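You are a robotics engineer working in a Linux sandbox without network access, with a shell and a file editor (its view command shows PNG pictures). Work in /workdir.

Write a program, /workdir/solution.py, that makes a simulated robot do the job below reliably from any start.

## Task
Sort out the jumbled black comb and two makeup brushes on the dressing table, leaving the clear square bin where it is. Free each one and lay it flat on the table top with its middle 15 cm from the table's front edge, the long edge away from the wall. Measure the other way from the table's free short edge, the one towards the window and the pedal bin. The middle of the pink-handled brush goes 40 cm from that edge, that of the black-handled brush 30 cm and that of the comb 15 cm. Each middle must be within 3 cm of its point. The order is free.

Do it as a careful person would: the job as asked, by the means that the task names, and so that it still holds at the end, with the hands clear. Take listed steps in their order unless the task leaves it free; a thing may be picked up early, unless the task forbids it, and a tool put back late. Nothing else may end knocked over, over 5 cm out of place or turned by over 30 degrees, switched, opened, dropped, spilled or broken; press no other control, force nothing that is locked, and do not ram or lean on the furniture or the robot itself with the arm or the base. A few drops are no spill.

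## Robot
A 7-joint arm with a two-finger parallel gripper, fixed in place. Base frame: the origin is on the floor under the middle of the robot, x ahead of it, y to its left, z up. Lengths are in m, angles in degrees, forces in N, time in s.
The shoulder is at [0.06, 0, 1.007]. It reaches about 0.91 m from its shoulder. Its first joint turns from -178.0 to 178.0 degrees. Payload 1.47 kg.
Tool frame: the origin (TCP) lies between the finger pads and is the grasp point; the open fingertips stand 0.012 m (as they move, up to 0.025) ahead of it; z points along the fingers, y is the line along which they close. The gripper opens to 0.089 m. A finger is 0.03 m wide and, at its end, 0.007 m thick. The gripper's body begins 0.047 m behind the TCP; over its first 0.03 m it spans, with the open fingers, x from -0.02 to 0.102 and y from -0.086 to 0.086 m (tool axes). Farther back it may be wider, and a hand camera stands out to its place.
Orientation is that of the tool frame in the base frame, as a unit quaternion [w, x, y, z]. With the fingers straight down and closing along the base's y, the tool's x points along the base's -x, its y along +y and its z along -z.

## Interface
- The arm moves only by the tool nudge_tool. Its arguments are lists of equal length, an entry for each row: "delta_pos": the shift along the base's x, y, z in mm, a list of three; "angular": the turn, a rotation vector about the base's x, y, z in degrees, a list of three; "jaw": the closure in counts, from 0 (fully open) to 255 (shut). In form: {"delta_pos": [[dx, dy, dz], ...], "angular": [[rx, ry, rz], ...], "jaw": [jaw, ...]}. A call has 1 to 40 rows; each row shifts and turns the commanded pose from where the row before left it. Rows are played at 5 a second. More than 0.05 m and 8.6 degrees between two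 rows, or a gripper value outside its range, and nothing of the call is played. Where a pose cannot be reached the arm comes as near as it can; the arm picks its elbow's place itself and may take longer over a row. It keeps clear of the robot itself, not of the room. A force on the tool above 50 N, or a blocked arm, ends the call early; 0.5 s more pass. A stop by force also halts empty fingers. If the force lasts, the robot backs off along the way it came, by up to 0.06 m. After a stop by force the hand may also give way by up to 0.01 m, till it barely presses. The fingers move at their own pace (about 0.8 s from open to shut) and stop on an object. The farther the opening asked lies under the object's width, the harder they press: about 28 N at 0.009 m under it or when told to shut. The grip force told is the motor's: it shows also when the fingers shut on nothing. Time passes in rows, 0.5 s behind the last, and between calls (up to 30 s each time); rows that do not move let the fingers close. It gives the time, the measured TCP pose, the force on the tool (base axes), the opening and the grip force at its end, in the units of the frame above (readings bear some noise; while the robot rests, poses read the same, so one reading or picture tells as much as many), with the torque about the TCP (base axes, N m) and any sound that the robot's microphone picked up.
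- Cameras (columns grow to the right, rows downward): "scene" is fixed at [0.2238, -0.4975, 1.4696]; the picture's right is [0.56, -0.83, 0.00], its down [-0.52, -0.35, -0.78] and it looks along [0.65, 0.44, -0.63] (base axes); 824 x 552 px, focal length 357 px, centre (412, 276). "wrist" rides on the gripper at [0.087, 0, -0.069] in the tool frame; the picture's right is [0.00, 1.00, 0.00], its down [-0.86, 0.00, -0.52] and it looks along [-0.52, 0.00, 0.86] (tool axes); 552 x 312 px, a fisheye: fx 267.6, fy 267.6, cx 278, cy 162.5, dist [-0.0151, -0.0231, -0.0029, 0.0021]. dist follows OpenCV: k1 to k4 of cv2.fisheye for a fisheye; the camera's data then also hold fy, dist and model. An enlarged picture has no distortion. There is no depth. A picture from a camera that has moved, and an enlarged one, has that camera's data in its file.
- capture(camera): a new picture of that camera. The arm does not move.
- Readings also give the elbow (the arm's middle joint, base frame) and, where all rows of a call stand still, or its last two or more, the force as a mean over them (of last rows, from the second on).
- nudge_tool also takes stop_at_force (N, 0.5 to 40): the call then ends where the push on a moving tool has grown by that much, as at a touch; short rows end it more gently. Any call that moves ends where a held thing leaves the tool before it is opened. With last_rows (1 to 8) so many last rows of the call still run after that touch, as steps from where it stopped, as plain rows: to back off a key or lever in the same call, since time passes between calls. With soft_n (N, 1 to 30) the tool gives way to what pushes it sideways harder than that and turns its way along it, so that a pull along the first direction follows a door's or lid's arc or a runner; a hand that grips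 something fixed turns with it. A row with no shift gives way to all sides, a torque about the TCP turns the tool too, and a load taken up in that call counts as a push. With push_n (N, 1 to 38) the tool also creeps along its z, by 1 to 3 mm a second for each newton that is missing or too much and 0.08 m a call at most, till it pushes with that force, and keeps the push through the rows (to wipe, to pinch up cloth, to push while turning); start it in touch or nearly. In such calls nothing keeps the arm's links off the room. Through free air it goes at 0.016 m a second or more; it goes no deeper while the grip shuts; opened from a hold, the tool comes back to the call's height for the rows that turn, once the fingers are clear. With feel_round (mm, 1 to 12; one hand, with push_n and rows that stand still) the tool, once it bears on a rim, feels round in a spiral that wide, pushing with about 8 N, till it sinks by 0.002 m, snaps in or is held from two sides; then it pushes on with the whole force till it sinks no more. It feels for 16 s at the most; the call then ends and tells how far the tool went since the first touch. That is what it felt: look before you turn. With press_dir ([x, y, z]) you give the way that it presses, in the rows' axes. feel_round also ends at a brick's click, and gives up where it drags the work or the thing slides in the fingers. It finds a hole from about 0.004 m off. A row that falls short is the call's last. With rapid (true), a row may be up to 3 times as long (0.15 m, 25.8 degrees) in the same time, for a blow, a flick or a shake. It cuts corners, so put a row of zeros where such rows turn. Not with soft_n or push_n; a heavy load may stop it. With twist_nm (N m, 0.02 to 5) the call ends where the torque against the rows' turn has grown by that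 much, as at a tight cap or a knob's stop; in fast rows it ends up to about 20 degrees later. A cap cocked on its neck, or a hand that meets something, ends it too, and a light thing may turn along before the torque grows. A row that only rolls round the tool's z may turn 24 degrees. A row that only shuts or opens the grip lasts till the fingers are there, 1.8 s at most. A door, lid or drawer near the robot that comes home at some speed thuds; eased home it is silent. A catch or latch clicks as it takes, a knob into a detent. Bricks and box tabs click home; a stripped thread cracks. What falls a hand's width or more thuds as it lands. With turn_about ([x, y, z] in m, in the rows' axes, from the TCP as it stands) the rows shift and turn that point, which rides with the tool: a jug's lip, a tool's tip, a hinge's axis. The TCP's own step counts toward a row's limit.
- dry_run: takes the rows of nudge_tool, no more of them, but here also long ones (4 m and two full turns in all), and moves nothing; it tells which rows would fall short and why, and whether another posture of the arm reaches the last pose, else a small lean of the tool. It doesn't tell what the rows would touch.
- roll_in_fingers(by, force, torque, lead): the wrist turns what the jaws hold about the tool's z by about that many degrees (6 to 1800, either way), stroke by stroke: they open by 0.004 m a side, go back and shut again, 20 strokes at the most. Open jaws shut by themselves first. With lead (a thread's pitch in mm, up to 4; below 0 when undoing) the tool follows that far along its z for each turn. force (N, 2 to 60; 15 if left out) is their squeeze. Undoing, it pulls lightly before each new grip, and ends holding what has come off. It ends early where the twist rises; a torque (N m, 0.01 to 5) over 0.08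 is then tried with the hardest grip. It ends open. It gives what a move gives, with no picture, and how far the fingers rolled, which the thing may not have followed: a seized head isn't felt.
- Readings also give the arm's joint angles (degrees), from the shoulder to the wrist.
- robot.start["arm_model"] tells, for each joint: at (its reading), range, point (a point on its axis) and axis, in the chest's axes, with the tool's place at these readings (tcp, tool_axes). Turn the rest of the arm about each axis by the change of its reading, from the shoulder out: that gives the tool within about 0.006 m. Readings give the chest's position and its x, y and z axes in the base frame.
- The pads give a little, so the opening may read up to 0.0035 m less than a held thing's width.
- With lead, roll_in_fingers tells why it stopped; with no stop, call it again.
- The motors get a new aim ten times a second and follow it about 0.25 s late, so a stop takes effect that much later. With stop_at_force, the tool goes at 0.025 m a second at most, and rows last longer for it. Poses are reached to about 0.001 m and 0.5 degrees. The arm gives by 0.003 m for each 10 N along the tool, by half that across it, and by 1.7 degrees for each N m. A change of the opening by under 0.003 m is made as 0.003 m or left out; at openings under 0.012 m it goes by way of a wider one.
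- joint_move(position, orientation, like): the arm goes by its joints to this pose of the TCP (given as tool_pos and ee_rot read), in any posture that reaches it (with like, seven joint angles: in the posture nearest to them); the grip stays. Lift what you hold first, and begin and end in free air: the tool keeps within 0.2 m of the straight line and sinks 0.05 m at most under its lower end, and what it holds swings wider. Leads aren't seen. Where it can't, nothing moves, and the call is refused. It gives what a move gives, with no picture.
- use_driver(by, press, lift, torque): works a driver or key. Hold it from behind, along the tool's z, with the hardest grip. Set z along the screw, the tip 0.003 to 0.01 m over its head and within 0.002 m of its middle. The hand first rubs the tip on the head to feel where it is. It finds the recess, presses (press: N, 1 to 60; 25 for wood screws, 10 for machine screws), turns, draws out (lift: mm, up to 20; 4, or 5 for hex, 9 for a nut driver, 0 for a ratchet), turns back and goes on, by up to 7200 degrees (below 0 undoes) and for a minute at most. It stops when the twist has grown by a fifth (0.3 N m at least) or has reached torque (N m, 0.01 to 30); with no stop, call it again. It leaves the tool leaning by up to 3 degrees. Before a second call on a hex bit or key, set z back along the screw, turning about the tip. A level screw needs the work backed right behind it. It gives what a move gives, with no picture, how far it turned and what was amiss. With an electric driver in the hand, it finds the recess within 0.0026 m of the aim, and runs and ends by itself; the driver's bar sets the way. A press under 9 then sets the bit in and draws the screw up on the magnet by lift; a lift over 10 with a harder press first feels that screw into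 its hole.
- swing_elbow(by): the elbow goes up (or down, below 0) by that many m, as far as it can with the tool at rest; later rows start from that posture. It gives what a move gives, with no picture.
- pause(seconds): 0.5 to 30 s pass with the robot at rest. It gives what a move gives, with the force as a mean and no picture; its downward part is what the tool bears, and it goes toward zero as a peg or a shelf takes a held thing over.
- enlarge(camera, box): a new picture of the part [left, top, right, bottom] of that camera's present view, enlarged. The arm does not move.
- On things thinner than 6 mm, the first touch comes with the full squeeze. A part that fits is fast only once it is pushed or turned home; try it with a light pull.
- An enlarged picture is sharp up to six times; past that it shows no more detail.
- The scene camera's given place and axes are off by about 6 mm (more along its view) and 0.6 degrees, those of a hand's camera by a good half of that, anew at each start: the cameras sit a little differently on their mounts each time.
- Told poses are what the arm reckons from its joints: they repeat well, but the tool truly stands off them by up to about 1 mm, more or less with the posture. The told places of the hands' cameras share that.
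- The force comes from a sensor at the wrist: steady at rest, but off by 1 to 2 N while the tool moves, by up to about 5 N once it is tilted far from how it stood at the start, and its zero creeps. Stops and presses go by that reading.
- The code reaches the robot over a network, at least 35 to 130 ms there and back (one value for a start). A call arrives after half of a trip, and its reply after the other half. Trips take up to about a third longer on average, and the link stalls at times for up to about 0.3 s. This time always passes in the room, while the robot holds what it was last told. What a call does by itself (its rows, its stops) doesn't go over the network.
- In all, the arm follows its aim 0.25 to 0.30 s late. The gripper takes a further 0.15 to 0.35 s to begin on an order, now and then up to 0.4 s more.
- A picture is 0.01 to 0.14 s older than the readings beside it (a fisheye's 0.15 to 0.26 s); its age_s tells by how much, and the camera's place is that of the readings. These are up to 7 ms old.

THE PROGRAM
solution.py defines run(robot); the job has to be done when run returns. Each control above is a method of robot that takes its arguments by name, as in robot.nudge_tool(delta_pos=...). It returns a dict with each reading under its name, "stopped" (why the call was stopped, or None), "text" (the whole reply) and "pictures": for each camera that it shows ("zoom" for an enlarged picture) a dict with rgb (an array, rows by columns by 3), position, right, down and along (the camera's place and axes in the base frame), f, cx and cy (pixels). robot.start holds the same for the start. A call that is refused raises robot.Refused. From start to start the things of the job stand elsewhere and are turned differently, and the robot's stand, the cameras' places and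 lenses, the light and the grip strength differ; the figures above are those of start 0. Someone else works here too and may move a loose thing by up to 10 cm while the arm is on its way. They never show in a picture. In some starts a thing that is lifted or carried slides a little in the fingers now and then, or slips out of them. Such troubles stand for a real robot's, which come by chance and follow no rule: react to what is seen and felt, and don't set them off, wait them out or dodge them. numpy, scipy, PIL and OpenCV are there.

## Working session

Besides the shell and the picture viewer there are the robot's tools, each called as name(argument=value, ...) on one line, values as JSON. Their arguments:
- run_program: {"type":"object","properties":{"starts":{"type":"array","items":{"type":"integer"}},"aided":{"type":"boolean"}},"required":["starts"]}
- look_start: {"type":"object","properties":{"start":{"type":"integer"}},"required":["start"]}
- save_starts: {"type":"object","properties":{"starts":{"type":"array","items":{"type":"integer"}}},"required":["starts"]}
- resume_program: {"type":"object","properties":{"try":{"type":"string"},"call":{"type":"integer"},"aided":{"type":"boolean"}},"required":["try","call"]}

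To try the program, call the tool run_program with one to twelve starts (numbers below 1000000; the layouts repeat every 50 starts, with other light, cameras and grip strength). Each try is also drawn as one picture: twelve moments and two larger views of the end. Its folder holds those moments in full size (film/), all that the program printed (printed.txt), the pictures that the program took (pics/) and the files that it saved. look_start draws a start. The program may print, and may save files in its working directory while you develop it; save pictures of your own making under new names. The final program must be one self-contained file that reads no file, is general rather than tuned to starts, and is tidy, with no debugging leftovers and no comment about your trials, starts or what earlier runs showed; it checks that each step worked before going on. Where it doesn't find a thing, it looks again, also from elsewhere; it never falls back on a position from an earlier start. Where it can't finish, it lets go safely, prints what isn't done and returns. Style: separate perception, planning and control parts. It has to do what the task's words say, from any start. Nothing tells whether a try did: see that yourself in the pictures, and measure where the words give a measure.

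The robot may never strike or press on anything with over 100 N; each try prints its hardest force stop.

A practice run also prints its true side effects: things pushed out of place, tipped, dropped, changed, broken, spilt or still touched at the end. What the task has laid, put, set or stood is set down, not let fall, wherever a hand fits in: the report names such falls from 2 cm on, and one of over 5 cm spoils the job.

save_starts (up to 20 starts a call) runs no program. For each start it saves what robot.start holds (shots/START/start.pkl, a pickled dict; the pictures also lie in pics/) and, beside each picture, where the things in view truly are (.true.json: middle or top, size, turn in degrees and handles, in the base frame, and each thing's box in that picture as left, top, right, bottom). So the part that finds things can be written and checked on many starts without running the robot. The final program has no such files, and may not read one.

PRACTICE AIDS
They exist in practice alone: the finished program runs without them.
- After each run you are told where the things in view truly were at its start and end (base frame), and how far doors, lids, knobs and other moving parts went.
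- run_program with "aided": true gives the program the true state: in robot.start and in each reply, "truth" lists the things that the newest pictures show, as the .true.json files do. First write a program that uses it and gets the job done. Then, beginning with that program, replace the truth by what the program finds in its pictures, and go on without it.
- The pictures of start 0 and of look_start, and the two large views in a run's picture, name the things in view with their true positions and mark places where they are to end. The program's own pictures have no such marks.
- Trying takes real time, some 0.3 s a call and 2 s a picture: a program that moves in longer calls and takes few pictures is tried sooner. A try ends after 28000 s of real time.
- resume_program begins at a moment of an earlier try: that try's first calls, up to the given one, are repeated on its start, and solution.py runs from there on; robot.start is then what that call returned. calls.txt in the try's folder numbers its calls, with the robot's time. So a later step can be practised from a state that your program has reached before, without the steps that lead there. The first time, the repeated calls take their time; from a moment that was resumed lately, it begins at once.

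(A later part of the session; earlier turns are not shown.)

```bash
cd /workdir && ls && ls dev dev/src runs && wc -l dev/src/* && cat dev/build.sh dev/dev_tail.py && cat dev/src/00_head.py dev/src/10_view.py
```

```text
dev
pics
runs
shots
solution.py
start0
dev:
a.png
aided_tail.py
b.png
build.sh
dev_tail.py
hand.py
lib.py
sc0.png
sc1.png
sheet.py
showlog.py
src
survey.py
t1.py
t2.py
t3.py
t4.py
t5.py
t6.py
t_tail.py
tab.py
wr.png

dev/src:
00_head.py
10_view.py
11_table.py
12_things.py
20_plan.py
30_ctrl.py
40_job.py

runs:
002_start1
004_start13
005_start13
006_start13
007_start13
007_start8
008_start13
009_start0
009_start11
009_start12
009_start16
009_start18
009_start3
009_start6
009_start9
010_start11
010_start18
010_start3
010_start5
010_start7
011_start11
011_start12
011_start8
  132 dev/src/00_head.py
  129 dev/src/10_view.py
   85 dev/src/11_table.py
  194 dev/src/12_things.py
  297 dev/src/20_plan.py
  143 dev/src/30_ctrl.py
  167 dev/src/40_job.py
 1147 total
#!/bin/bash
cd /workdir; cat dev/src/*.py dev/dev_tail.py $1 > solution.py; python3 -m py_compile solution.py; rm -rf __pycache__


# ---- development only ----
import pickle, time
DBG=[];LOG=[];_run=run;_out=open('trace.txt','w')
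def tr(*a): print(*a,file=_out,flush=True)
def fmt(x):
    if isinstance(x,Pose): r=pose_row(x);return '[%.3f %.3f %.4f y%.0f p%.0f r%.0f]'%(*r[:3],*(r[3:]/DEG))
    if isinstance(x,np.ndarray): return str(x.round(3).tolist() if x.dtype==float else x.astype(float).round(2).tolist())
    if isinstance(x,(float,np.floating)): return '%.3f'%x
    if isinstance(x,tuple): return ' '.join(map(fmt,x))
    return str(x)
def flush():
    for d in DBG: tr('   ',fmt(d))
    DBG.clear()
def hook(cls,name,after):
    f=getattr(cls,name)
    def g(self,*a,**k):
        r=f(self,*a,**k);after(self,r,*a,**k);return r
    setattr(cls,name,g)
def _v(self,v,*a,**k):
    flush();LOG.append(dict(tag='',pic=v.picture,p=v.tool.p,R=v.tool.R,w=v.opening,e=self.mount_error));tr('view',len(LOG)-1,'t',self.arm.reading['clock'],self.arm.reading['joint angles'])
hook(Camera,'view',_v)
def _m(self,ok,*w,**k):
    flush();r=self.reading;tr('move',k,'t',r['clock'],ok,'z',r['tool_pos'][2],'off',((self.tool.p-w[-1].p)*1e3).round(1),'w',r['width'],r['grasp_force'],r['force'],(r['stopped'] or '')[:60],r.get('sound',''))
hook(Arm,'move',_m)
hook(Arm,'set_opening',lambda s,r,o:tr('jaw %.4f'%o,s.width,s.reading['grasp_force'],s.reading['force'],(s.reading['stopped'] or '')[:60]))
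_co=Job.carry_out
def co(self,t,h,p):
    flush();g=t.grasp;tr('TRANSFER',t.name,'cost %.1f %.1f'%(g.cost,t.cost),'held',fmt(t.held.p),fmt(t.held.R[:,0]),'open %.3f'%g.opening,g.by_touch,'spare %.3f %.3f'%(spare_reach(g.tool),spare_reach(t.release)),'clear %.4f'%hand_clearance(g.tool,g.opening,self.world.obstacles(t.name)),'rel z %.4f'%t.release.p[2],'lean',fmt(np.linalg.norm(lean_and_twist(g.tool)[0])/DEG))
    self.arm.current=t
    return _co(self,t,h,p)
Job.carry_out=co
def _u(self,r):
    flush()
    if self.world: tr('TABLE',fmt(self.world.table),'mount',fmt(self.camera.mount_error))
hook(Job,'undone',_u)
def run(robot):
    try: _run(robot)
    finally: flush();pickle.dump(LOG,open('log.pkl','wb'))
"""Take the comb and the two makeup brushes out of the bin and lay them out on the table.

Parts: shapes and geometry, perception (wrist camera), planning, control, and the job itself.
Lengths are in metres and angles in radians unless a name or a docstring says otherwise.
"""
import itertools
from dataclasses import dataclass
from functools import cached_property

import cv2
import numpy as np
from scipy.spatial.transform import Rotation

# ======================================================================================
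# Shapes and geometry
# ======================================================================================

DEG = np.pi / 180
UP = np.array([0.0, 0.0, 1.0])
COMB, PINK, BLACK = "comb", "pink-handled brush", "black-handled brush"

# Distance of each middle from the table's front edge and from its free short edge.
GOALS = {COMB: (0.15, 0.15), PINK: (0.15, 0.40), BLACK: (0.15, 0.30)}
GOAL_TOLERANCE = 0.03

# A thing's frame lies in its middle, with x along it (to a brush's head) and z upward.
COMB_HALF = np.array([0.0875, 0.02, 0.002])
BRUSH_HALF = 0.0865
BRUSH_PROFILE = np.array([(-0.0865, 0.003), (-0.067, 0.006), (-0.010, 0.0071), (0.008, 0.0071), (0.016, 0.0064),
                          (0.043, 0.011), (0.077, 0.025), (0.0865, 0.010)])  # (x, radius)
FERRULE = (0.010, 0.046)
BRUSH_HEAD_RADIUS = 0.0155  # of the bristles' firm core
BRUSH_REST_HEIGHT, BRUSH_REST_PITCH = 0.011, -3.5 * DEG  # lying on its head and its handle's end
BIN_HALF, BIN_FOOT_HALF, BIN_HEIGHT, BIN_FLOOR = 0.0765, 0.068, 0.054, 0.003

FULL_OPENING = 0.0888
FINGER_HALF_WIDTH, FINGER_TIP_THICKNESS = 0.015, 0.007
CAMERA_PLACE, CAMERA_AXIS = np.array([0.087, 0.0, -0.069]), np.array([-0.518, 0.0, 0.855])
SHOULDER = np.array([0.06, 0.0, 1.007])
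FINGERS_DOWN = np.diag([1.0, -1.0, -1.0])


@dataclass(frozen=True, eq=False)
class Pose:
    """A frame: its origin p and its axes, the columns of R."""
    p: np.ndarray
    R: np.ndarray

    def __matmul__(self, other):
        return Pose(self.p + self.R @ other.p, self.R @ other.R)

    def inverse(self):
        return Pose(-self.R.T @ self.p, self.R.T)

    def to_world(self, points):
        return np.asarray(points) @ self.R.T + self.p

    def to_local(self, points):
        return (np.asarray(points) - self.p) @ self.R

    def shifted(self, by):
        return Pose(self.p + by, self.R)

    def at_height(self, z):
        return self.shifted(UP * (z - self.p[2]))


def unit(v):
    return v / np.maximum(np.linalg.norm(v, axis=-1, keepdims=True), 1e-12)


def wrap(angle):
    return (angle + np.pi) % (2 * np.pi) - np.pi


def heading(v):
    return np.arctan2(v[1], v[0])


def level(angle):
    """The level unit vector with this heading."""
    return np.array([np.cos(angle), np.sin(angle), 0.0])


def turn(axes, angles):
    return Rotation.from_euler(axes, angles).as_matrix()


def turn_between(start, end):
    return Rotation.from_matrix(end @ start.T).as_rotvec()


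def brush_radius(x):
    return np.interp(x, *BRUSH_PROFILE.T)


def rest_height(name):
    """Height of a thing's middle over the surface that it lies flat on."""
    return COMB_HALF[2] if name == COMB else BRUSH_REST_HEIGHT


def rest_pitch(name):
    return 0.0 if name == COMB else BRUSH_REST_PITCH


def fingertip_reach(opening):
    """How far the fingertips stand ahead of the TCP; they swing on a parallel linkage."""
    return np.sqrt(0.055 ** 2 - (0.0355 - (FULL_OPENING - opening) / 2) ** 2) - 0.030


def finger_boxes(opening):
    """The fingers and their links as boxes (low corner, high corner) in the tool frame."""
    tip, boxes = fingertip_reach(opening), []
    for near, far, thick in ((0.0, 0.018, FINGER_TIP_THICKNESS), (0.018, 0.038, 0.014),
                             (0.038, 0.055, 0.026), (0.055, 0.100, 0.043)):
        for inner, outer in ((opening / 2, opening / 2 + thick), (-opening / 2 - thick, -opening / 2)):
            boxes.append([(-FINGER_HALF_WIDTH, inner, tip - far), (FINGER_HALF_WIDTH, outer, tip - near)])
    return np.array(boxes)


def hand_boxes(opening):
    """The fingers, the gripper's body and the camera as boxes in the tool frame."""
    body = [[(-0.030, -0.055, -0.075), (0.030, 0.055, -0.045)],
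            [(-0.058, -0.055, -0.250), (0.045, 0.055, -0.070)],
            [(0.065, -0.018, -0.105), (0.114, 0.018, -0.056)]]
    return np.concatenate([finger_boxes(opening), body])


def box_corners(boxes):
    picks = np.array(list(itertools.product((0, 1), repeat=3)))
    return boxes[:, picks, np.arange(3)]


# ======================================================================================
# Perception
# ======================================================================================


def blur(image, sigma):
    return cv2.GaussianBlur(image, (0, 0), sigma)


def ramp(value, low, high):
    return np.clip((value - low) / (high - low), 0, 1)


def sample(image, pixels):
    """The image's values at pixels (rows by columns by 2); zero outside it."""
    return cv2.remap(image, pixels.astype(np.float32), None, cv2.INTER_LINEAR)


def climb(score, seeds, steps, rounds, keep, brood, shrink=0.75):
    """Improve parameter rows by random steps that shrink; gives the rows and scores, best first.

    The best seeds each found a line of descent, so that rival readings of a picture all get
    their chance.
    """
    random = np.random.default_rng(0)
    rows = seeds[np.argsort(-score(seeds))[:keep]]
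    for i in range(rounds):
        noise = random.normal(size=(len(rows), brood, rows.shape[1])) * steps * shrink ** i
        noise *= random.random(noise.shape) < 0.6
        noise[:, 0] = 0
        trials = rows[:, None] + noise
        scores = score(trials.reshape(-1, rows.shape[1])).reshape(len(rows), brood)
        rows = trials[np.arange(len(rows)), scores.argmax(axis=1)]
    order = np.argsort(-scores.max(axis=1))
    return rows[order], scores.max(axis=1)[order]


class View:
    """A picture of the wrist camera with its geometry and its lighting-independent features."""

    def __init__(self, picture, tool, opening, mount_error):
        self.picture, self.tool, self.opening = picture, tool, opening
        self.camera = Pose(np.asarray(picture["position"]) + tool.R @ mount_error,
                           np.column_stack([picture["right"], picture["down"], picture["along"]]))
        self.centre = np.array([picture["cx"], picture["cy"]], np.float32)
        self.fisheye = picture.get("model") == "fisheye"
        rgb = np.asarray(picture["rgb"], np.float32)
        self.clear = self.clear_part(rgb.shape[:2])
        self.light = np.log(blur(rgb.mean(axis=2), 0.7) + 8)
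        red, green, blue = cv2.split(np.log(blur(rgb, 1.0) + 8))
        self.redness, self.yellowness = (tint - np.median(tint[self.clear]) for tint in (red - green, green - blue))

    def radius(self, angle):
        """Distance from the picture's centre of a ray at this angle to the camera's axis."""
        if not self.fisheye:
            return self.picture["f"] * np.tan(np.minimum(angle, 1.5))
        square, (k1, k2, k3, k4) = np.minimum(angle, 1.4) ** 2, map(float, self.picture["dist"])
        return self.picture["f"] * angle * (1 + square * (k1 + square * (k2 + square * (k3 + square * k4))))

    def project(self, points):
        local = (np.asarray(points, np.float32) - np.float32(self.camera.p)) @ np.float32(self.camera.R)
        off = np.sqrt(local[..., 0] ** 2 + local[..., 1] ** 2) + 1e-9
        return self.centre + local[..., :2] * (self.radius(np.arctan2(off, local[..., 2])) / off)[..., None]

    def at_height(self, pixels, z):
        """The points at height z that these pixels look at."""
        off, angles = pixels - self.centre, np.linspace(0, 1.4, 200)
        angle = np.interp(np.linalg.norm(off, axis=-1, keepdims=True), self.radius(angles), angles)
        rays = np.concatenate([unit(off) * np.sin(angle), np.cos(angle)], axis=-1) @ self.camera.R.T
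        return self.camera.p + rays * ((z - self.camera.p[2]) / np.minimum(rays[..., 2], -0.05))[..., None]

    def clear_part(self, shape):
        """The pixels that show neither the hand nor the dark rim of the lens."""
        mask = np.full(shape, 0 if self.fisheye else 1, np.uint8)
        cv2.circle(mask, tuple(int(c) for c in self.centre), int(self.radius(1.02)), 1, -1)
        for corners in self.project(self.tool.to_world(box_corners(finger_boxes(self.opening)))):
            cv2.fillConvexPoly(mask, cv2.convexHull(np.int32(corners)), 0)
        return cv2.erode(mask, np.ones((7, 7), np.uint8), borderValue=0) > 0

    @cached_property
    def colours(self):
        """How much each pixel looks dark, pink, gold and brown, from 0 to 1."""
        small = cv2.resize(self.light * self.clear, None, fx=0.125, fy=0.125, interpolation=cv2.INTER_AREA)
        ground = cv2.morphologyEx(small, cv2.MORPH_CLOSE, np.ones((21, 21), np.uint8))
        glint = cv2.getStructuringElement(cv2.MORPH_ELLIPSE, (3, 3) if self.fisheye else (5, 5))
        matt = cv2.morphologyEx(self.light, cv2.MORPH_OPEN, glint)
        shade = cv2.resize(blur(ground, 2), self.light.shape[::-1]) - matt
        red, yellow = self.redness, self.yellowness
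        dark = ramp(shade, 0.1, 0.9) * (1 - ramp(np.hypot(red, yellow), 0.08, 0.18))
        pink = ramp(red - yellow, 0.06, 0.36) * ramp(-yellow, -0.04, 0.02) * ramp(red, 0.02, 0.08)
        gold = ramp(yellow - 0.6 * red, 0.04, 0.22) * ramp(red, -0.04, 0.0)
        brown = ramp(red, 0.03, 0.15) * ramp(yellow, -0.03, 0.02) * ramp(shade, 0.1, 0.4) * (1 - gold)
        return np.dstack([dark, pink, gold, brown]).astype(np.float32)

    @cached_property
    def edges(self):
        """How much each pixel lies on a sharp change of brightness or colour, from 0 to 1."""
        slope = np.linalg.norm([np.gradient(layer) for layer in (self.light, 2 * self.redness, 2 * self.yellowness)],
                               axis=(0, 1))
        return ramp(slope / (blur(slope, 2.5) + 0.01), 0.5, 2.0)

    @cached_property
    def grain(self):
        """The fine pattern of the picture, with the same strength everywhere."""
        detail = blur(self.light, 1.0) - blur(self.light, 5.0)
        return detail / np.sqrt(blur(detail ** 2, 8.0) + 2e-5) * self.clear


def find_mount_error(view):
    """The camera's offset from its told place (tool frame), from the outline of the open fingers."""
    tip, inner = fingertip_reach(view.opening), view.opening / 2
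    outer, x = inner + FINGER_TIP_THICKNESS, FINGER_HALF_WIDTH
    edges = [((x, inner + 0.0015, tip), (x, outer - 0.001, tip), (0.7, 0, 0.7)),
             ((x - 0.004, inner, tip), (0.004 - x, inner, tip), (0, -0.9, 0.5)),
             ((-x, inner, tip - 0.005), (-x, inner, tip - 0.018), (-0.5, -0.9, 0)),
             ((x, outer, tip - 0.003), (x, outer, tip - 0.014), (0.5, 0.9, 0))]
    points = np.concatenate([np.linspace(a, b, 8) * (1, side, 1) for a, b, _ in edges for side in (1, -1)])
    outward = np.concatenate([np.tile(n, (8, 1)) * (1, side, 1) for _, _, n in edges for side in (1, -1)])
    grey = np.exp(view.light)

    def score(errors):
        inside, outside = (sample(grey, view.project(view.tool.to_world(points + gap * outward - errors[:, None])))
                           for gap in (-0.0006, 0.0006))
        return np.sqrt(np.maximum(outside - inside, 0) * (inside > 0)).mean(axis=1)

    seeds = np.array(list(itertools.product(np.arange(-0.018, 0.0181, 0.0012), repeat=3)))
    return climb(score, seeds, 0.0006, rounds=8, keep=10, brood=40)[0][0]
```

```bash
cd /workdir && cat dev/src/11_table.py dev/src/12_things.py
```

```text
def level_grid(frame, xs, ys):
    """Points of a frame's x-y plane, with xs down the rows and ys along the columns."""
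    x, y = np.meshgrid(xs, ys, indexing="ij")
    return frame.to_world(np.dstack([x, y, np.zeros_like(x)]))


def find_surface_height(views, grid, span, step):
    """The height, within span of the grid's, at which the views agree best on its pattern."""
    lifts, scores = np.arange(-span, span + step / 2, step), []
    for lift in lifts:
        patterns = [sample(view.grain, view.project(grid + lift * UP)) for view in views]
        scores.append(sum(np.sum(a * b) for a, b in itertools.combinations(patterns, 2)))
    return grid[0, 0, 2] + lifts[np.argmax(scores)]


def edge_strength(contrast):
    return np.tanh(np.abs(contrast) / 0.12)


def edge_start(edges, length):
    """How well an edge begins at each cell and runs on for length cells along its row."""
    ahead = cv2.blur(edges, (length, 1), anchor=(0, 0), borderType=cv2.BORDER_CONSTANT)
    behind = cv2.blur(edges, (30, 1), anchor=(29, 0), borderType=cv2.BORDER_CONSTANT)
    return np.maximum(ahead - np.maximum(behind, 0), 0)


def guess_table(views):
    """The table's frame, roughly: the level surface in view, and the corner of its two edges.

    The robot stands before the front edge, and seen from there the free short edge is the right one.
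    """
    span = np.arange(-1.0, 1.0, 0.005)
    height = find_surface_height(views, level_grid(Pose(SHOULDER - 0.25 * UP, np.eye(3)), span[200:], span), 0.16, 0.004)
    best = (-1.0, None)
    for yaw in np.arange(-100, 101) * DEG:
        frame = Pose(height * UP, turn("z", yaw))
        grid = level_grid(frame, np.arange(0.1, 1.2, 0.005), np.arange(-1.1, 1.1, 0.005))
        front = side = seen = 0
        for view in views:
            pixels = view.project(grid)
            clear = cv2.erode(sample(np.float32(view.clear), pixels), np.ones((3, 3))) > 0.99
            across, along = (2 * slope * clear for slope in np.gradient(sample(view.light, pixels)))
            front = front + edge_strength(cv2.blur(across, (15, 1))) - cv2.blur(edge_strength(along), (15, 1))
            side = side + edge_strength(cv2.blur(along, (1, 15))) - cv2.blur(edge_strength(across), (1, 15))
            seen = seen + np.float32(clear)
        score = edge_start(front / (seen + 0.5), 120) * edge_start((side / (seen + 0.5)).T, 70).T
        score *= np.linalg.norm(grid - SHOULDER, axis=2) < 1.0
        at = np.unravel_index(score.argmax(), score.shape)
        best = max(best, (score[at], Pose(grid[at], frame.R)), key=lambda found: found[0])
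    DBG.append(('guess', best[0]))
    return best[1] if best[0] > 0.02 else None


def measure_table(views, table):
    """The table's frame from views from over its corner, or None if the edges are not there."""
    top = level_grid(table, np.arange(0.03, 0.4, 0.002), np.arange(0.03, 0.5, 0.002))
    table = table.at_height(find_surface_height(views, top, 0.02, 0.001))
    edges = [(np.outer(np.linspace(0.01, 0.5, 60), (0, 1, 0)), np.array([1, 0, 0])),
             (np.outer(np.linspace(0.01, 0.3, 60), (1, 0, 0)), np.array([0, 1, 0]))]

    def support(rows):
        axes, shares = turn("z", rows[:, 2:]), []
        for points, inward in edges:
            found = seen = 0
            for view in views:
                inside, outside = (view.project(table.to_world(
                    (points + gap * inward) @ axes.transpose(0, 2, 1) + rows[:, None] * (1, 1, 0)))
                    for gap in (0.002, -0.002))
                clear = np.minimum(*(sample(np.float32(view.clear), at) for at in (inside, outside))) > 0.99
                contrast = (sample(view.light, inside) - sample(view.light, outside)) * clear
                found = found + edge_strength(cv2.blur(contrast, (7, 1))).sum(axis=1)
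                seen = seen + clear.sum(axis=1)
            shares.append(found / (seen + 10))
        return np.array(shares)

    shifts = np.arange(-0.03, 0.031, 0.003)
    seeds = np.array(list(itertools.product(shifts, shifts, np.arange(-3, 3.1, 0.5) * DEG)))
    rows = climb(lambda rows: support(rows).sum(axis=0), seeds, np.array([0.002, 0.002, 0.3 * DEG]),
                 rounds=6, keep=5, brood=40)[0][:1]
    DBG.append(support(rows).ravel())
    if support(rows).min() < 0.35:
        return None
    return table @ Pose(rows[0] * (1, 1, 0), turn("z", rows[0, 2]))


DARK, ROSE, GOLD, BROWN = np.eye(4, dtype=np.float32)
LEAST_FIT = {COMB: 0.45, PINK: 0.5, BLACK: 0.33}


def row_axes(rows):
    """The axes for parameter rows: x, y, z, heading, pitch and roll."""
    return turn("ZYX", rows[..., 3:])


def pose_row(pose):
    return np.r_[pose.p, Rotation.from_matrix(pose.R).as_euler("ZYX")]


class Outline:
    """A thing as the camera sees it: coloured bands across its axis, and its two ends."""

    def __init__(self, name):
        self.name = name
        if name == COMB:
            self.stations = np.linspace(-0.08, 0.08, 17)
            self.radii = np.full(17, COMB_HALF[1])
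            self.tints = np.tile(DARK, (17, 1))
            self.parts = [slice(0, 6), slice(6, 11), slice(11, 17)]
            ends = [((side * COMB_HALF[0], y, 0), side, DARK) for side in (-1, 1) for y in (-0.012, -0.007, 0.007, 0.012)]
        else:
            handle = ROSE if name == PINK else DARK - ROSE
            self.stations = np.r_[np.linspace(-0.08, 0.004, 12), np.linspace(0.016, 0.039, 4),
                                  np.linspace(0.052, 0.07, 3)]
            self.radii = brush_radius(self.stations)
            self.tints = np.array([handle] * 12 + [GOLD] * 4 + [BROWN] * 3)
            self.parts = [slice(0, 6), slice(6, 12), slice(12, 16), slice(16, 19)]
            ends = [end for y in (-1, 1) for end in (((-BRUSH_HALF, 0.001 * y, 0), -1, handle),
                                                     ((FERRULE[0], 0.0035 * y, 0.0055), -1, GOLD),
                                                     ((FERRULE[1], 0.004 * y, 0.008), -1, BROWN))]
        self.ends, self.end_sides, self.end_tints = map(np.array, zip(*ends))

    def probes(self, gap):
        """Points on the axis, just inside and just outside of both sides, and around the ends."""
        inner, outer = np.maximum(self.radii - gap, 0.4 * self.radii), self.radii + gap
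        x, beyond = np.tile(self.stations, 5), np.outer(self.end_sides, (gap, 0, 0))
        bands = np.column_stack([x, np.r_[0 * inner, inner, -inner, outer, -outer], 0 * x])
        return np.concatenate([bands, self.ends - beyond, self.ends + beyond])

    def place(self, points, middles, axes, view):
        """Outline points in the base frame; a round thing turns its outline to face the camera."""
        along = axes[..., 0]
        across = axes[..., 1] if self.name == COMB else unit(np.cross(view.camera.p - middles, along))
        return middles[:, None] + points @ np.stack([along, across, np.cross(along, across)], axis=1)

    def match(self, rows, views, masks, gap):
        """How well each row of parameters fits each view, from about 0 to 1."""
        axes, count, scores = row_axes(rows), len(self.stations), []
        tints = np.concatenate([self.tints] * 5 + [self.end_tints] * 2)
        for view, mask in zip(views, masks):
            pixels = view.project(self.place(self.probes(gap), rows[:, :3], axes, view))
            values, seen = np.einsum("npc,pc->np", sample(view.colours, pixels), tints), sample(mask, pixels)
            middle, left, right, out_left, out_right = np.split(values[:, :5 * count], 5, axis=1)
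            left, right = left - out_left, right - out_right
            bands = 0.25 * (left + right + np.minimum(left, right) + middle - np.maximum(out_left, out_right))
            bands_seen = np.min(np.split(seen[:, :5 * count], 5, axis=1), axis=0)
            ends = np.subtract(*np.split(values[:, 5 * count:], 2, axis=1))
            ends_seen = np.minimum(*np.split(seen[:, 5 * count:], 2, axis=1))
            parts = [(bands[:, part], bands_seen[:, part]) for part in self.parts] + [(ends, ends_seen)]
            shares = np.array([seen.mean(axis=1) for _, seen in parts])
            fits = np.array([(fit * seen).mean(axis=1) for fit, seen in parts]) / (shares + 1e-6)
            scores.append(np.sum(shares * (1.6 * fits - 0.6 * fits ** 2), axis=0)
                          / (0.7 * shares.sum(axis=0) + 0.3 * len(parts)))
        return np.array(scores)

    def crispness(self, rows, views, masks):
        """How much of the outline falls on sharp edges, which tell a dark thing from its shadow."""
        axes, border = row_axes(rows), self.probes(0.0)[3 * len(self.stations):]
        return np.mean([sample(view.edges * mask, view.project(self.place(border, rows[:, :3], axes, view))).mean(axis=1)
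                        for view, mask in zip(views, masks)], axis=0)

    def cover(self, mask, pose, view):
        """Blank the thing out of a mask."""
        x, radius = (COMB_HALF[:2, None] * [(-1, 1), (1, 1)]) if self.name == COMB else BRUSH_PROFILE.T
        border = np.column_stack([np.r_[x, x[::-1]], np.r_[radius, -radius[::-1]], np.zeros(2 * len(x))])
        cv2.fillPoly(mask, np.int32(view.project(self.place(border, pose.p[None], pose.R[None], view))), 0)


OUTLINES = {name: Outline(name) for name in GOALS}


def seed_rows(name, views, masks, top, allowed, count):
    """Random poses that put a telling part of the thing on a pixel of its colour."""
    random, rows = np.random.default_rng(0), [np.zeros((0, 6))]
    tint, low, high = {COMB: (DARK, -0.03, 0.03), PINK: (ROSE, -0.07, 0.0), BLACK: (BROWN, 0.06, 0.07)}[name]
    for view, mask in zip(views, masks):
        pixels = np.argwhere((view.colours @ tint) * mask > 0.5)[:, ::-1]
        pixels = pixels[allowed(view.at_height(pixels, top + 0.03))]
        if len(pixels) >= 10:
            height = top + rest_height(name) + random.uniform(-0.01, 0.06 if name == COMB else 0.045, count).clip(0)
            points = view.at_height(random.choice(pixels, count), height)
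            pitch = random.normal(0, 0.35, count) * (random.random(count) < 0.5)
            row = np.column_stack([points, random.uniform(-np.pi, np.pi, count), pitch, np.zeros(count)])
            row[:, :3] -= random.uniform(low, high, (count, 1)) * row_axes(row)[..., 0]
            rows.append(row)
    return np.concatenate(rows)


def find_thing(name, views, masks, top, allowed):
    """The thing's likeliest pose among the allowed places, and its fit to each view."""
    outline, rolls = OUTLINES[name], name == COMB

    def scorer(gap, sharp=0.0):
        def score(rows):
            height = rows[:, 2] - top
            low_end = height - 0.08 * np.abs(np.sin(rows[:, 4])) - rolls * COMB_HALF[1] * np.abs(np.sin(rows[:, 5]))
            unlikely = 20 * (np.maximum(0.002 - low_end, 0) + np.maximum(height - 0.09, 0)) + 0.3 * rows[:, 5] ** 2
            fit = outline.match(rows, views, masks, gap).mean(axis=0)
            if sharp:
                fit += sharp * outline.crispness(rows, views, masks)
            return fit - unlikely - ~allowed(rows[:, :3])
        return score

    rows = seed_rows(name, views, masks, top, allowed, 18000 // len(views))
    if not len(rows):
        return None, np.zeros(len(views))
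    steps = np.array([0.008, 0.008, 0.008, 0.1, 0.1, 0.08 * rolls])
    rows, _ = climb(scorer(0.007), rows, steps, rounds=9, keep=40, brood=40, shrink=0.85)
    rows, _ = climb(scorer(0.003), rows, steps / 2, rounds=8, keep=8, brood=60, shrink=0.85)
    rows, _ = climb(scorer(0.0015, 1.5), rows, steps / 3, rounds=16, keep=6, brood=100, shrink=0.85)
    return Pose(rows[0, :3], row_axes(rows[0])), outline.match(rows[:1], views, masks, 0.004)[:, 0]


def find_things(views, top, allowed):
    """The poses of the things that at least two of the views show.

    The surest is taken first and blanked out, so that no part of it passes for another thing.
    """
    masks, found = [np.float32(view.clear) for view in views], {}
    while len(found) < len(GOALS):
        guesses = {name: find_thing(name, views, masks, top, allowed) for name in GOALS if name not in found}
        margins = {name: np.sort(fits)[-2] - LEAST_FIT[name] for name, (_, fits) in guesses.items()}
        name = max(margins, key=margins.get)
        DBG.extend((n, *guesses[n]) for n in guesses if n == name or margins[name] < 0)
        if margins[name] < 0:
            break
        found[name] = settled(name, guesses[name][0], top)
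        for view, mask in zip(views, masks):
            OUTLINES[name].cover(mask, found[name], view)
    return found


def settled(name, pose, top):
    """The pose, put exactly at rest on the table top if it is nearly so."""
    _, _, z, yaw, pitch, _ = pose_row(pose)
    if z > top + rest_height(name) + 0.002 or abs(pitch - rest_pitch(name)) > 3 * DEG:
        return pose
    return Pose(pose.p, turn("ZY", [yaw, rest_pitch(name)])).at_height(top + rest_height(name))


def shows_at(view, name, pose):
    """Whether a picture shows the thing within a few millimetres of this pose."""
    outline, mask, row = OUTLINES[name], np.float32(view.clear), pose_row(pose)
    rows, fits = climb(lambda rows: outline.match(rows, [view], [mask], 0.004)[0], np.tile(row, (4, 1)),
                       np.array([0.008, 0.008, 0, 0.06, 0, 0]), rounds=8, keep=4, brood=60)
    along, across, _ = np.abs(pose.to_local(rows[0, :3]))
    DBG.append(('shows', name, fits[0], along, across, rows[0, 3] - row[3]))
    return fits[0] > 0.35 and along < 0.012 and across < 0.006 and abs(rows[0, 3] - row[3]) < 8 * DEG


def find_bin(views, top, near):
    """The bin's frame from its rim, a thin bluish line around a square, or None."""
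    along = np.linspace(-0.06, 0.06, 14)
    outward = np.repeat([level(k * np.pi / 2) for k in range(4)], len(along), axis=0)
    rim = outward * (BIN_HALF - 0.0015) + np.cross(UP, outward) * np.tile(along, 4)[:, None] + UP * (BIN_HEIGHT - 0.001)
    lines = []
    for view in views:
        plain = cv2.dilate(view.colours[..., 1:].sum(axis=2), np.ones((11, 11))) < 0.3
        ridge = sum(weight * (layer - cv2.morphologyEx(layer, cv2.MORPH_OPEN, np.ones((9, 9))))
                    for weight, layer in ((1, blur(view.light, 1.0)), (4, -blur(view.yellowness, 1.0))))
        lines.append(ramp(ridge, 0.03, 0.15) * plain * view.clear)

    def scorer(sigma):
        maps = [blur(line, sigma) - blur(line, 3 * sigma + 4) for line in lines]

        def score(rows):
            points = rim @ turn("z", rows[:, 2:]).transpose(0, 2, 1) + rows[:, None] * (1, 1, 0) + top * UP
            sides = np.mean([sample(line, view.project(points)) for line, view in zip(maps, views)], axis=0)
            return np.sqrt(np.maximum(sides.reshape(len(rows), 4, -1).mean(axis=2), 0)).mean(axis=1) ** 2
        return score

    shifts = np.arange(-0.16, 0.161, 0.008)
    rows = np.array(list(itertools.product(near[0] + shifts, near[1] + shifts, np.arange(0, 90, 6) * DEG)))
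    steps = np.array([0.003, 0.003, 2 * DEG])
    rows, _ = climb(scorer(4.0), rows, steps, rounds=4, keep=20, brood=20)
    rows, scores = climb(scorer(1.0), rows, steps / 2, rounds=6, keep=5, brood=40)
    DBG.append(('bin', rows[0], scores[0]))
    return Pose(np.r_[rows[0, :2], top], turn("z", rows[0, 2])) if scores[0] > 0.12 else None
```

```bash
cd /workdir && cat dev/src/20_plan.py
```

```text
# ======================================================================================
# Planning
# ======================================================================================

ARM_LENGTH, WRIST_OFFSET, HAND_LENGTH = 0.648, 0.076, 0.247


@dataclass(frozen=True, eq=False)
class Grasp:
    tool: Pose      # the tool's pose at the grasp
    width: float    # the thing's width between the pads
    opening: float  # the opening with which the fingers come down
    by_touch: bool  # whether the fingertips have to feel for the surface under the thing
    cost: float


@dataclass(frozen=True, eq=False)
class Transfer:
    name: str
    grasp: Grasp
    held: Pose      # the thing's pose in the tool frame
    release: Pose   # the tool's pose when the thing is let go
    lying: Pose     # the thing's pose afterwards
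    cost: float


def spare_reach(tool):
    """How much farther the arm could stretch with the tool at this pose."""
    offset = tool.to_local(SHOULDER) + [0.0, 0.0, HAND_LENGTH]
    return ARM_LENGTH - np.hypot(np.hypot(offset[0], offset[1]) - WRIST_OFFSET, offset[2])


def lean_and_twist(tool):
    """Split the tool's orientation into a lean from the vertical (a rotation vector) and a twist.

    The twist is zero with the camera on the side away from the robot, where the last joint
    stands in the middle of its range.
    """
    z = tool.R[:, 2]
    lean = unit(np.cross(-UP, z)) * np.arccos(np.clip(-z[2], -1, 1))
    x = Rotation.from_rotvec(-lean).apply(tool.R[:, 0])
    return lean, wrap(heading(x) - heading(tool.p - SHOULDER))


def tool_path(start, end, step, angle_step, twist_now=None):
    """Poses on the straight way to end, turning so that the last joint keeps off its stops."""
    (lean0, twist0), (lean1, twist1) = lean_and_twist(start), lean_and_twist(end)
    if twist_now is not None:
        twist0 = twist_now + wrap(twist0 - twist_now)
    bearing = heading(start.p - SHOULDER)
    spin = wrap(heading(end.p - SHOULDER) - bearing) + twist1 - twist0
    angle = abs(spin) + np.linalg.norm(lean1 - lean0)
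    count = int(max(np.linalg.norm(end.p - start.p) / step, angle / angle_step)) + 1
    return [Pose(start.p + t * (end.p - start.p),
                 Rotation.from_rotvec(lean0 + t * (lean1 - lean0)).as_matrix()
                 @ turn("z", bearing + twist0 + t * spin) @ FINGERS_DOWN)
            for t in np.arange(1, count + 1) / count]


def viewing_pose(target, distance, lean, twist=0.0):
    """The tool pose that points the camera at target, leaning outward by more if the reach asks it."""
    bearing = heading(target - SHOULDER)
    for angle in np.arange(lean, 80 * DEG, 2 * DEG):
        R = turn("ZYZ", [bearing, -angle, twist]) @ FINGERS_DOWN
        tool = Pose(target - R @ (CAMERA_PLACE + distance * CAMERA_AXIS), R)
        if spare_reach(tool) > 0.025:
            break
    return tool


def close_viewing_poses(target, distance):
    """Three poses whose views of target are well apart in both directions."""
    middle = viewing_pose(target, distance, 18 * DEG)
    lean = min(np.linalg.norm(lean_and_twist(middle)[0]) + 12 * DEG, 60 * DEG)
    return [viewing_pose(target, distance, lean, twist * DEG) for twist in (-45, 45)] + [middle]


def posture_cost(tool):
    """How awkward a pose is for the arm; infinite where it is out of reach."""
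    lean, twist = lean_and_twist(tool)
    spare, tilt = spare_reach(tool), np.linalg.norm(lean)
    if spare < 0.004 or abs(twist) > 150 * DEG or tilt > 62 * DEG:
        return np.inf
    return (tilt / (30 * DEG)) ** 2 + 0.4 * (twist / (90 * DEG)) ** 2 + (max(0.0, 0.035 - spare) / 0.015) ** 2


def thing_spheres(name, pose):
    """Spheres (x, y, z, radius) that fill a thing."""
    if name == COMB:
        x, y = np.meshgrid(np.linspace(-1, 1, 24), np.linspace(-1, 1, 5))
        centres = np.column_stack([x.ravel(), y.ravel(), np.zeros(x.size)]) * (COMB_HALF - COMB_HALF[2])
        radii = np.full(len(centres), COMB_HALF[2])
    else:
        x = np.linspace(0.003 - BRUSH_HALF, BRUSH_HALF - 0.012, 30)
        centres, radii = np.outer(x, [1, 0, 0]), np.where(x > 0.045, BRUSH_HEAD_RADIUS, brush_radius(x))
    return np.column_stack([pose.to_world(centres), radii])


def bin_spheres(pose):
    """Spheres (x, y, z, radius) along the walls of the bin, whose frame lies on the table."""
    t, one = np.linspace(-1, 1, 22), np.ones(22)
    ring = np.column_stack([np.r_[t, t, one, -one], np.r_[one, -one, t, t], np.zeros(88)])
    centres = np.concatenate([ring * (BIN_FOOT_HALF + h * (BIN_HALF - 0.002 - BIN_FOOT_HALF))
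                              + UP * h * (BIN_HEIGHT - 0.002) for h in (0.1, 0.4, 0.7, 1.0)])
    return np.column_stack([pose.to_world(centres), np.full(len(centres), 0.002)])


def hand_clearance(tool, opening, spheres):
    """The least distance between the hand and these spheres."""
    boxes, centres = hand_boxes(opening), tool.to_local(spheres[:, :3])[:, None]
    gaps = np.maximum(np.maximum(boxes[:, 0] - centres, centres - boxes[:, 1]), 0)
    return np.min(np.linalg.norm(gaps, axis=2) - spheres[:, 3:], initial=1.0)


def level_gaps(a, b):
    """The distances between each sphere of a and each of b, as seen from above."""
    return np.linalg.norm(a[:, None, :2] - b[:, :2], axis=2) - a[:, 3:] - b[:, 3]


def hand_bottom(tool, *openings):
    """Height of the hand's lowest point at any of these openings."""
    return min(tool.to_world(box_corners(hand_boxes(o)))[..., 2].min() for o in openings)


@dataclass(eq=False)
class World:
    """What is known of the scene.

    The table's frame lies on its top in the free front corner, with x towards the wall and y
    along the front edge.
    """
    table: Pose
    things: dict
    bin: Pose = None

    @property
    def top(self):
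        return self.table.p[2]

    def goal(self, name):
        return self.table.to_world([*GOALS[name], rest_height(name)])

    def miss(self, name):
        return np.linalg.norm((self.things[name].p - self.goal(name))[:2])

    def lies_flat(self, name):
        pose = self.things[name]
        return (pose.p[2] < self.top + rest_height(name) + 0.005
                and abs(pose_row(pose)[4] - rest_pitch(name)) < 5 * DEG)

    def is_laid(self, name, tolerance):
        return name in self.things and self.miss(name) < tolerance and self.lies_flat(name)

    def in_bin(self, point):
        return self.bin is not None and np.abs(self.bin.to_local(point)[:2]).max() < BIN_HALF

    def obstacles(self, but=None):
        spheres = [thing_spheres(name, pose) for name, pose in self.things.items() if name != but]
        if self.bin is not None:
            spheres.append(bin_spheres(self.bin))
        return np.concatenate(spheres + [np.zeros((0, 4))])

    def lying_on(self, name):
        """The things that cross over this one."""
        low, found = thing_spheres(name, self.things[name]), []
        for other in self.things.keys() - {name}:
            high = thing_spheres(other, self.things[other])
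            i, j = np.nonzero(level_gaps(low, high) < 0)
            if len(i) and np.mean(high[j, 2] - low[i, 2]) > 0.002:
                found.append(other)
        return found


def grip_in_thing(station, bite, pitch, roll, flip):
    """The tool's orientation and the middle of the fingertips in a thing's frame.

    The thing's axis crosses the pads around x = station, and their leading corner passes the axis
    by bite.
    """
    R = turn("x", roll) @ turn("z", flip) @ turn("y", -pitch) @ FINGERS_DOWN
    sin, cos = abs(np.sin(pitch)), np.cos(pitch)
    covered = min(2 * FINGER_HALF_WIDTH, bite / max(sin, 1e-6))
    contact = np.array([np.sign(pitch) * (covered / 2 - FINGER_HALF_WIDTH), 0, (covered / 2 * sin - bite) / cos])
    return Pose(np.array([station, 0, 0]) - R @ contact, R)


def grasp_choices(name):
    """Ways to take a thing: its width there, the fingertips' pose in its frame, and a cost."""
    if name == COMB:
        stations, best_station, rolls = np.arange(-0.07, 0.071, 0.01), 0.0, [0.0]
        bites = {0.013: 0.0, 0.009: 1.5, 0.005: 4.0, COMB_HALF[2]: 8.0}
    else:
        stations, best_station, rolls = np.arange(-0.065, 0.026, 0.01), -0.012, np.arange(-30, 31, 10) * DEG
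        bites = {0.013: 0.0, 0.008: 0.6, 0.005: 3.0}
    for station, pitch, roll, flip, bite in itertools.product(
            stations, np.arange(-40, 51, 5) * DEG, rolls, (0, np.pi), bites):
        under_pads = station + np.array([-0.01, 0.0, 0.01])
        width = 2 * (COMB_HALF[1] if name == COMB else brush_radius(under_pads).max())
        cost = (((station - best_station) / 0.03) ** 2 + (pitch / (15 * DEG + 25 * bite)) ** 2
                + (roll / (25 * DEG)) ** 2 + bites[bite])
        yield width, grip_in_thing(station, bite, pitch, roll, flip), cost


def plan_grasps(world, name, failed):
    """Grasps that the arm reaches with the hand clear of all else, best first.

    Grasps like the failed ones come late.
    """
    pose, obstacles = world.things[name], world.obstacles(name)
    obstacles = obstacles[np.linalg.norm(obstacles[:, :3] - pose.p, axis=1) < 0.25]
    grasps = []
    for width, grip, cost in grasp_choices(name):
        tips = pose @ grip
        tool = tips.shifted(-tips.R[:, 2] * fingertip_reach(width))
        if spare_reach(tool) < 0 or not np.isfinite(cost := cost + posture_cost(tool)):
            continue
        cost += sum(3.0 for other in failed if np.linalg.norm(other.tool.p - tool.p) < 0.012)
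        floor = world.top + BIN_FLOOR * world.in_bin(tips.p)
        for play, play_cost in ((0.022, 0.0), (0.014, 1.0), (0.008, 4.0)):
            room_below = hand_bottom(tool, width, width + play) - floor
            if room_below < -0.001:
                continue
            clearance = hand_clearance(tool, width + play, obstacles)
            if clearance > 0.0:
                by_touch = room_below < 0.0015
                tight = (max(0.0, 0.010 - clearance) / 0.004) ** 2 + play_cost + 1.0 * by_touch
                grasps.append(Grasp(tool, width, width + play, by_touch, cost + tight))
            if clearance > 0.007:
                break
    return sorted(grasps, key=lambda grasp: grasp.cost)


def plan_lying_poses(world, name):
    """Poses, with their costs, in which a thing lies at its goal and clear of all else.

    Square to the front edge is best, as that leaves the most room between neighbours.
    """
    obstacles, poses = world.obstacles(name), []
    for yaw, aside in itertools.product(np.arange(0, 360, 15) * DEG, (0.0, -0.014, 0.014)):
        lying = Pose(world.goal(name) + aside * world.table.R[:, 1],
                     world.table.R @ turn("ZY", [yaw, rest_pitch(name)]))
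        clearance = level_gaps(thing_spheres(name, lying), obstacles).min(initial=1.0)
        if clearance > 0.003:
            poses.append((6 * abs(np.sin(yaw)) + 5.0 * bool(aside) + (max(0.0, 0.02 - clearance) / 0.007) ** 2, lying))
    return sorted(poses, key=lambda pose: pose[0])


def plan_transfers(world, name, failed):
    """Ways to take a thing and lay it at its goal, best first."""
    lying_poses, obstacles, transfers = plan_lying_poses(world, name), world.obstacles(name), []
    for grasp in plan_grasps(world, name, failed):
        held = grasp.tool.inverse() @ world.things[name]
        if name != COMB:  # a round thing may be laid with any side up, so with the pads upright
            axis = held.R[:, 0]
            normal = unit(np.cross(axis, [0, 1, 0])) * -np.sign(axis[0])
            held = Pose(held.p, np.column_stack([axis, np.cross(normal, axis), normal]))
        best = None
        for cost, lying in lying_poses:
            if best is not None and grasp.cost + cost > best.cost:
                break
            tool = lying @ held.inverse()
            tool = tool.shifted(UP * max(0.0, world.top - hand_bottom(tool, grasp.width)))
            cost += grasp.cost + posture_cost(tool)
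            if cost < (best.cost if best else np.inf) and hand_clearance(tool, grasp.opening, obstacles) > 0.004:
                best = Transfer(name, grasp, held, tool, lying, cost)
        if best is not None:
            transfers.append(best)
        if len(transfers) >= 80:
            break
    return sorted(transfers, key=lambda transfer: transfer.cost)


def plan_carry(world, transfer):
    """Tool poses from over the grasp to over the goal that keep the load just clear of all else."""
    obstacles = world.obstacles(transfer.name)
    corners = box_corners(hand_boxes(transfer.grasp.width)).reshape(-1, 3)
    load = np.concatenate([thing_spheres(transfer.name, transfer.held), np.pad(corners, ((0, 0), (0, 1)))])
    path = [transfer.grasp.tool] + tool_path(transfer.grasp.tool, transfer.release, 0.018, 5 * DEG)
    heights = []
    for tool in path:
        spheres = np.column_stack([tool.to_world(load[:, :3]), load[:, 3]])
        below = np.where(level_gaps(spheres, obstacles) < 0.03, obstacles[:, 2] + obstacles[:, 3], world.top)
        heights.append(tool.p[2] + 0.02 + np.max(below.max(axis=1, initial=world.top) - spheres[:, 2] + spheres[:, 3]))
    heights[0] = max(heights[0], path[0].p[2] + 0.015)
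    heights = np.maximum.accumulate(heights[::-1])[::-1]
    for i in range(1, len(heights)):
        heights[i] = max(heights[i], heights[i - 1] - 0.012)
    return [tool.at_height(z) for tool, z in zip(path, heights)]


def above(world, tool):
    """The pose straight over this one at which the empty hand is clear of everything."""
    obstacles = world.obstacles()
    highest = np.max(obstacles[:, 2] + obstacles[:, 3], initial=world.top + BIN_HEIGHT)
    return tool.shifted(UP * max(0.05, highest + 0.035 - hand_bottom(tool, 0.02, FULL_OPENING)))
```

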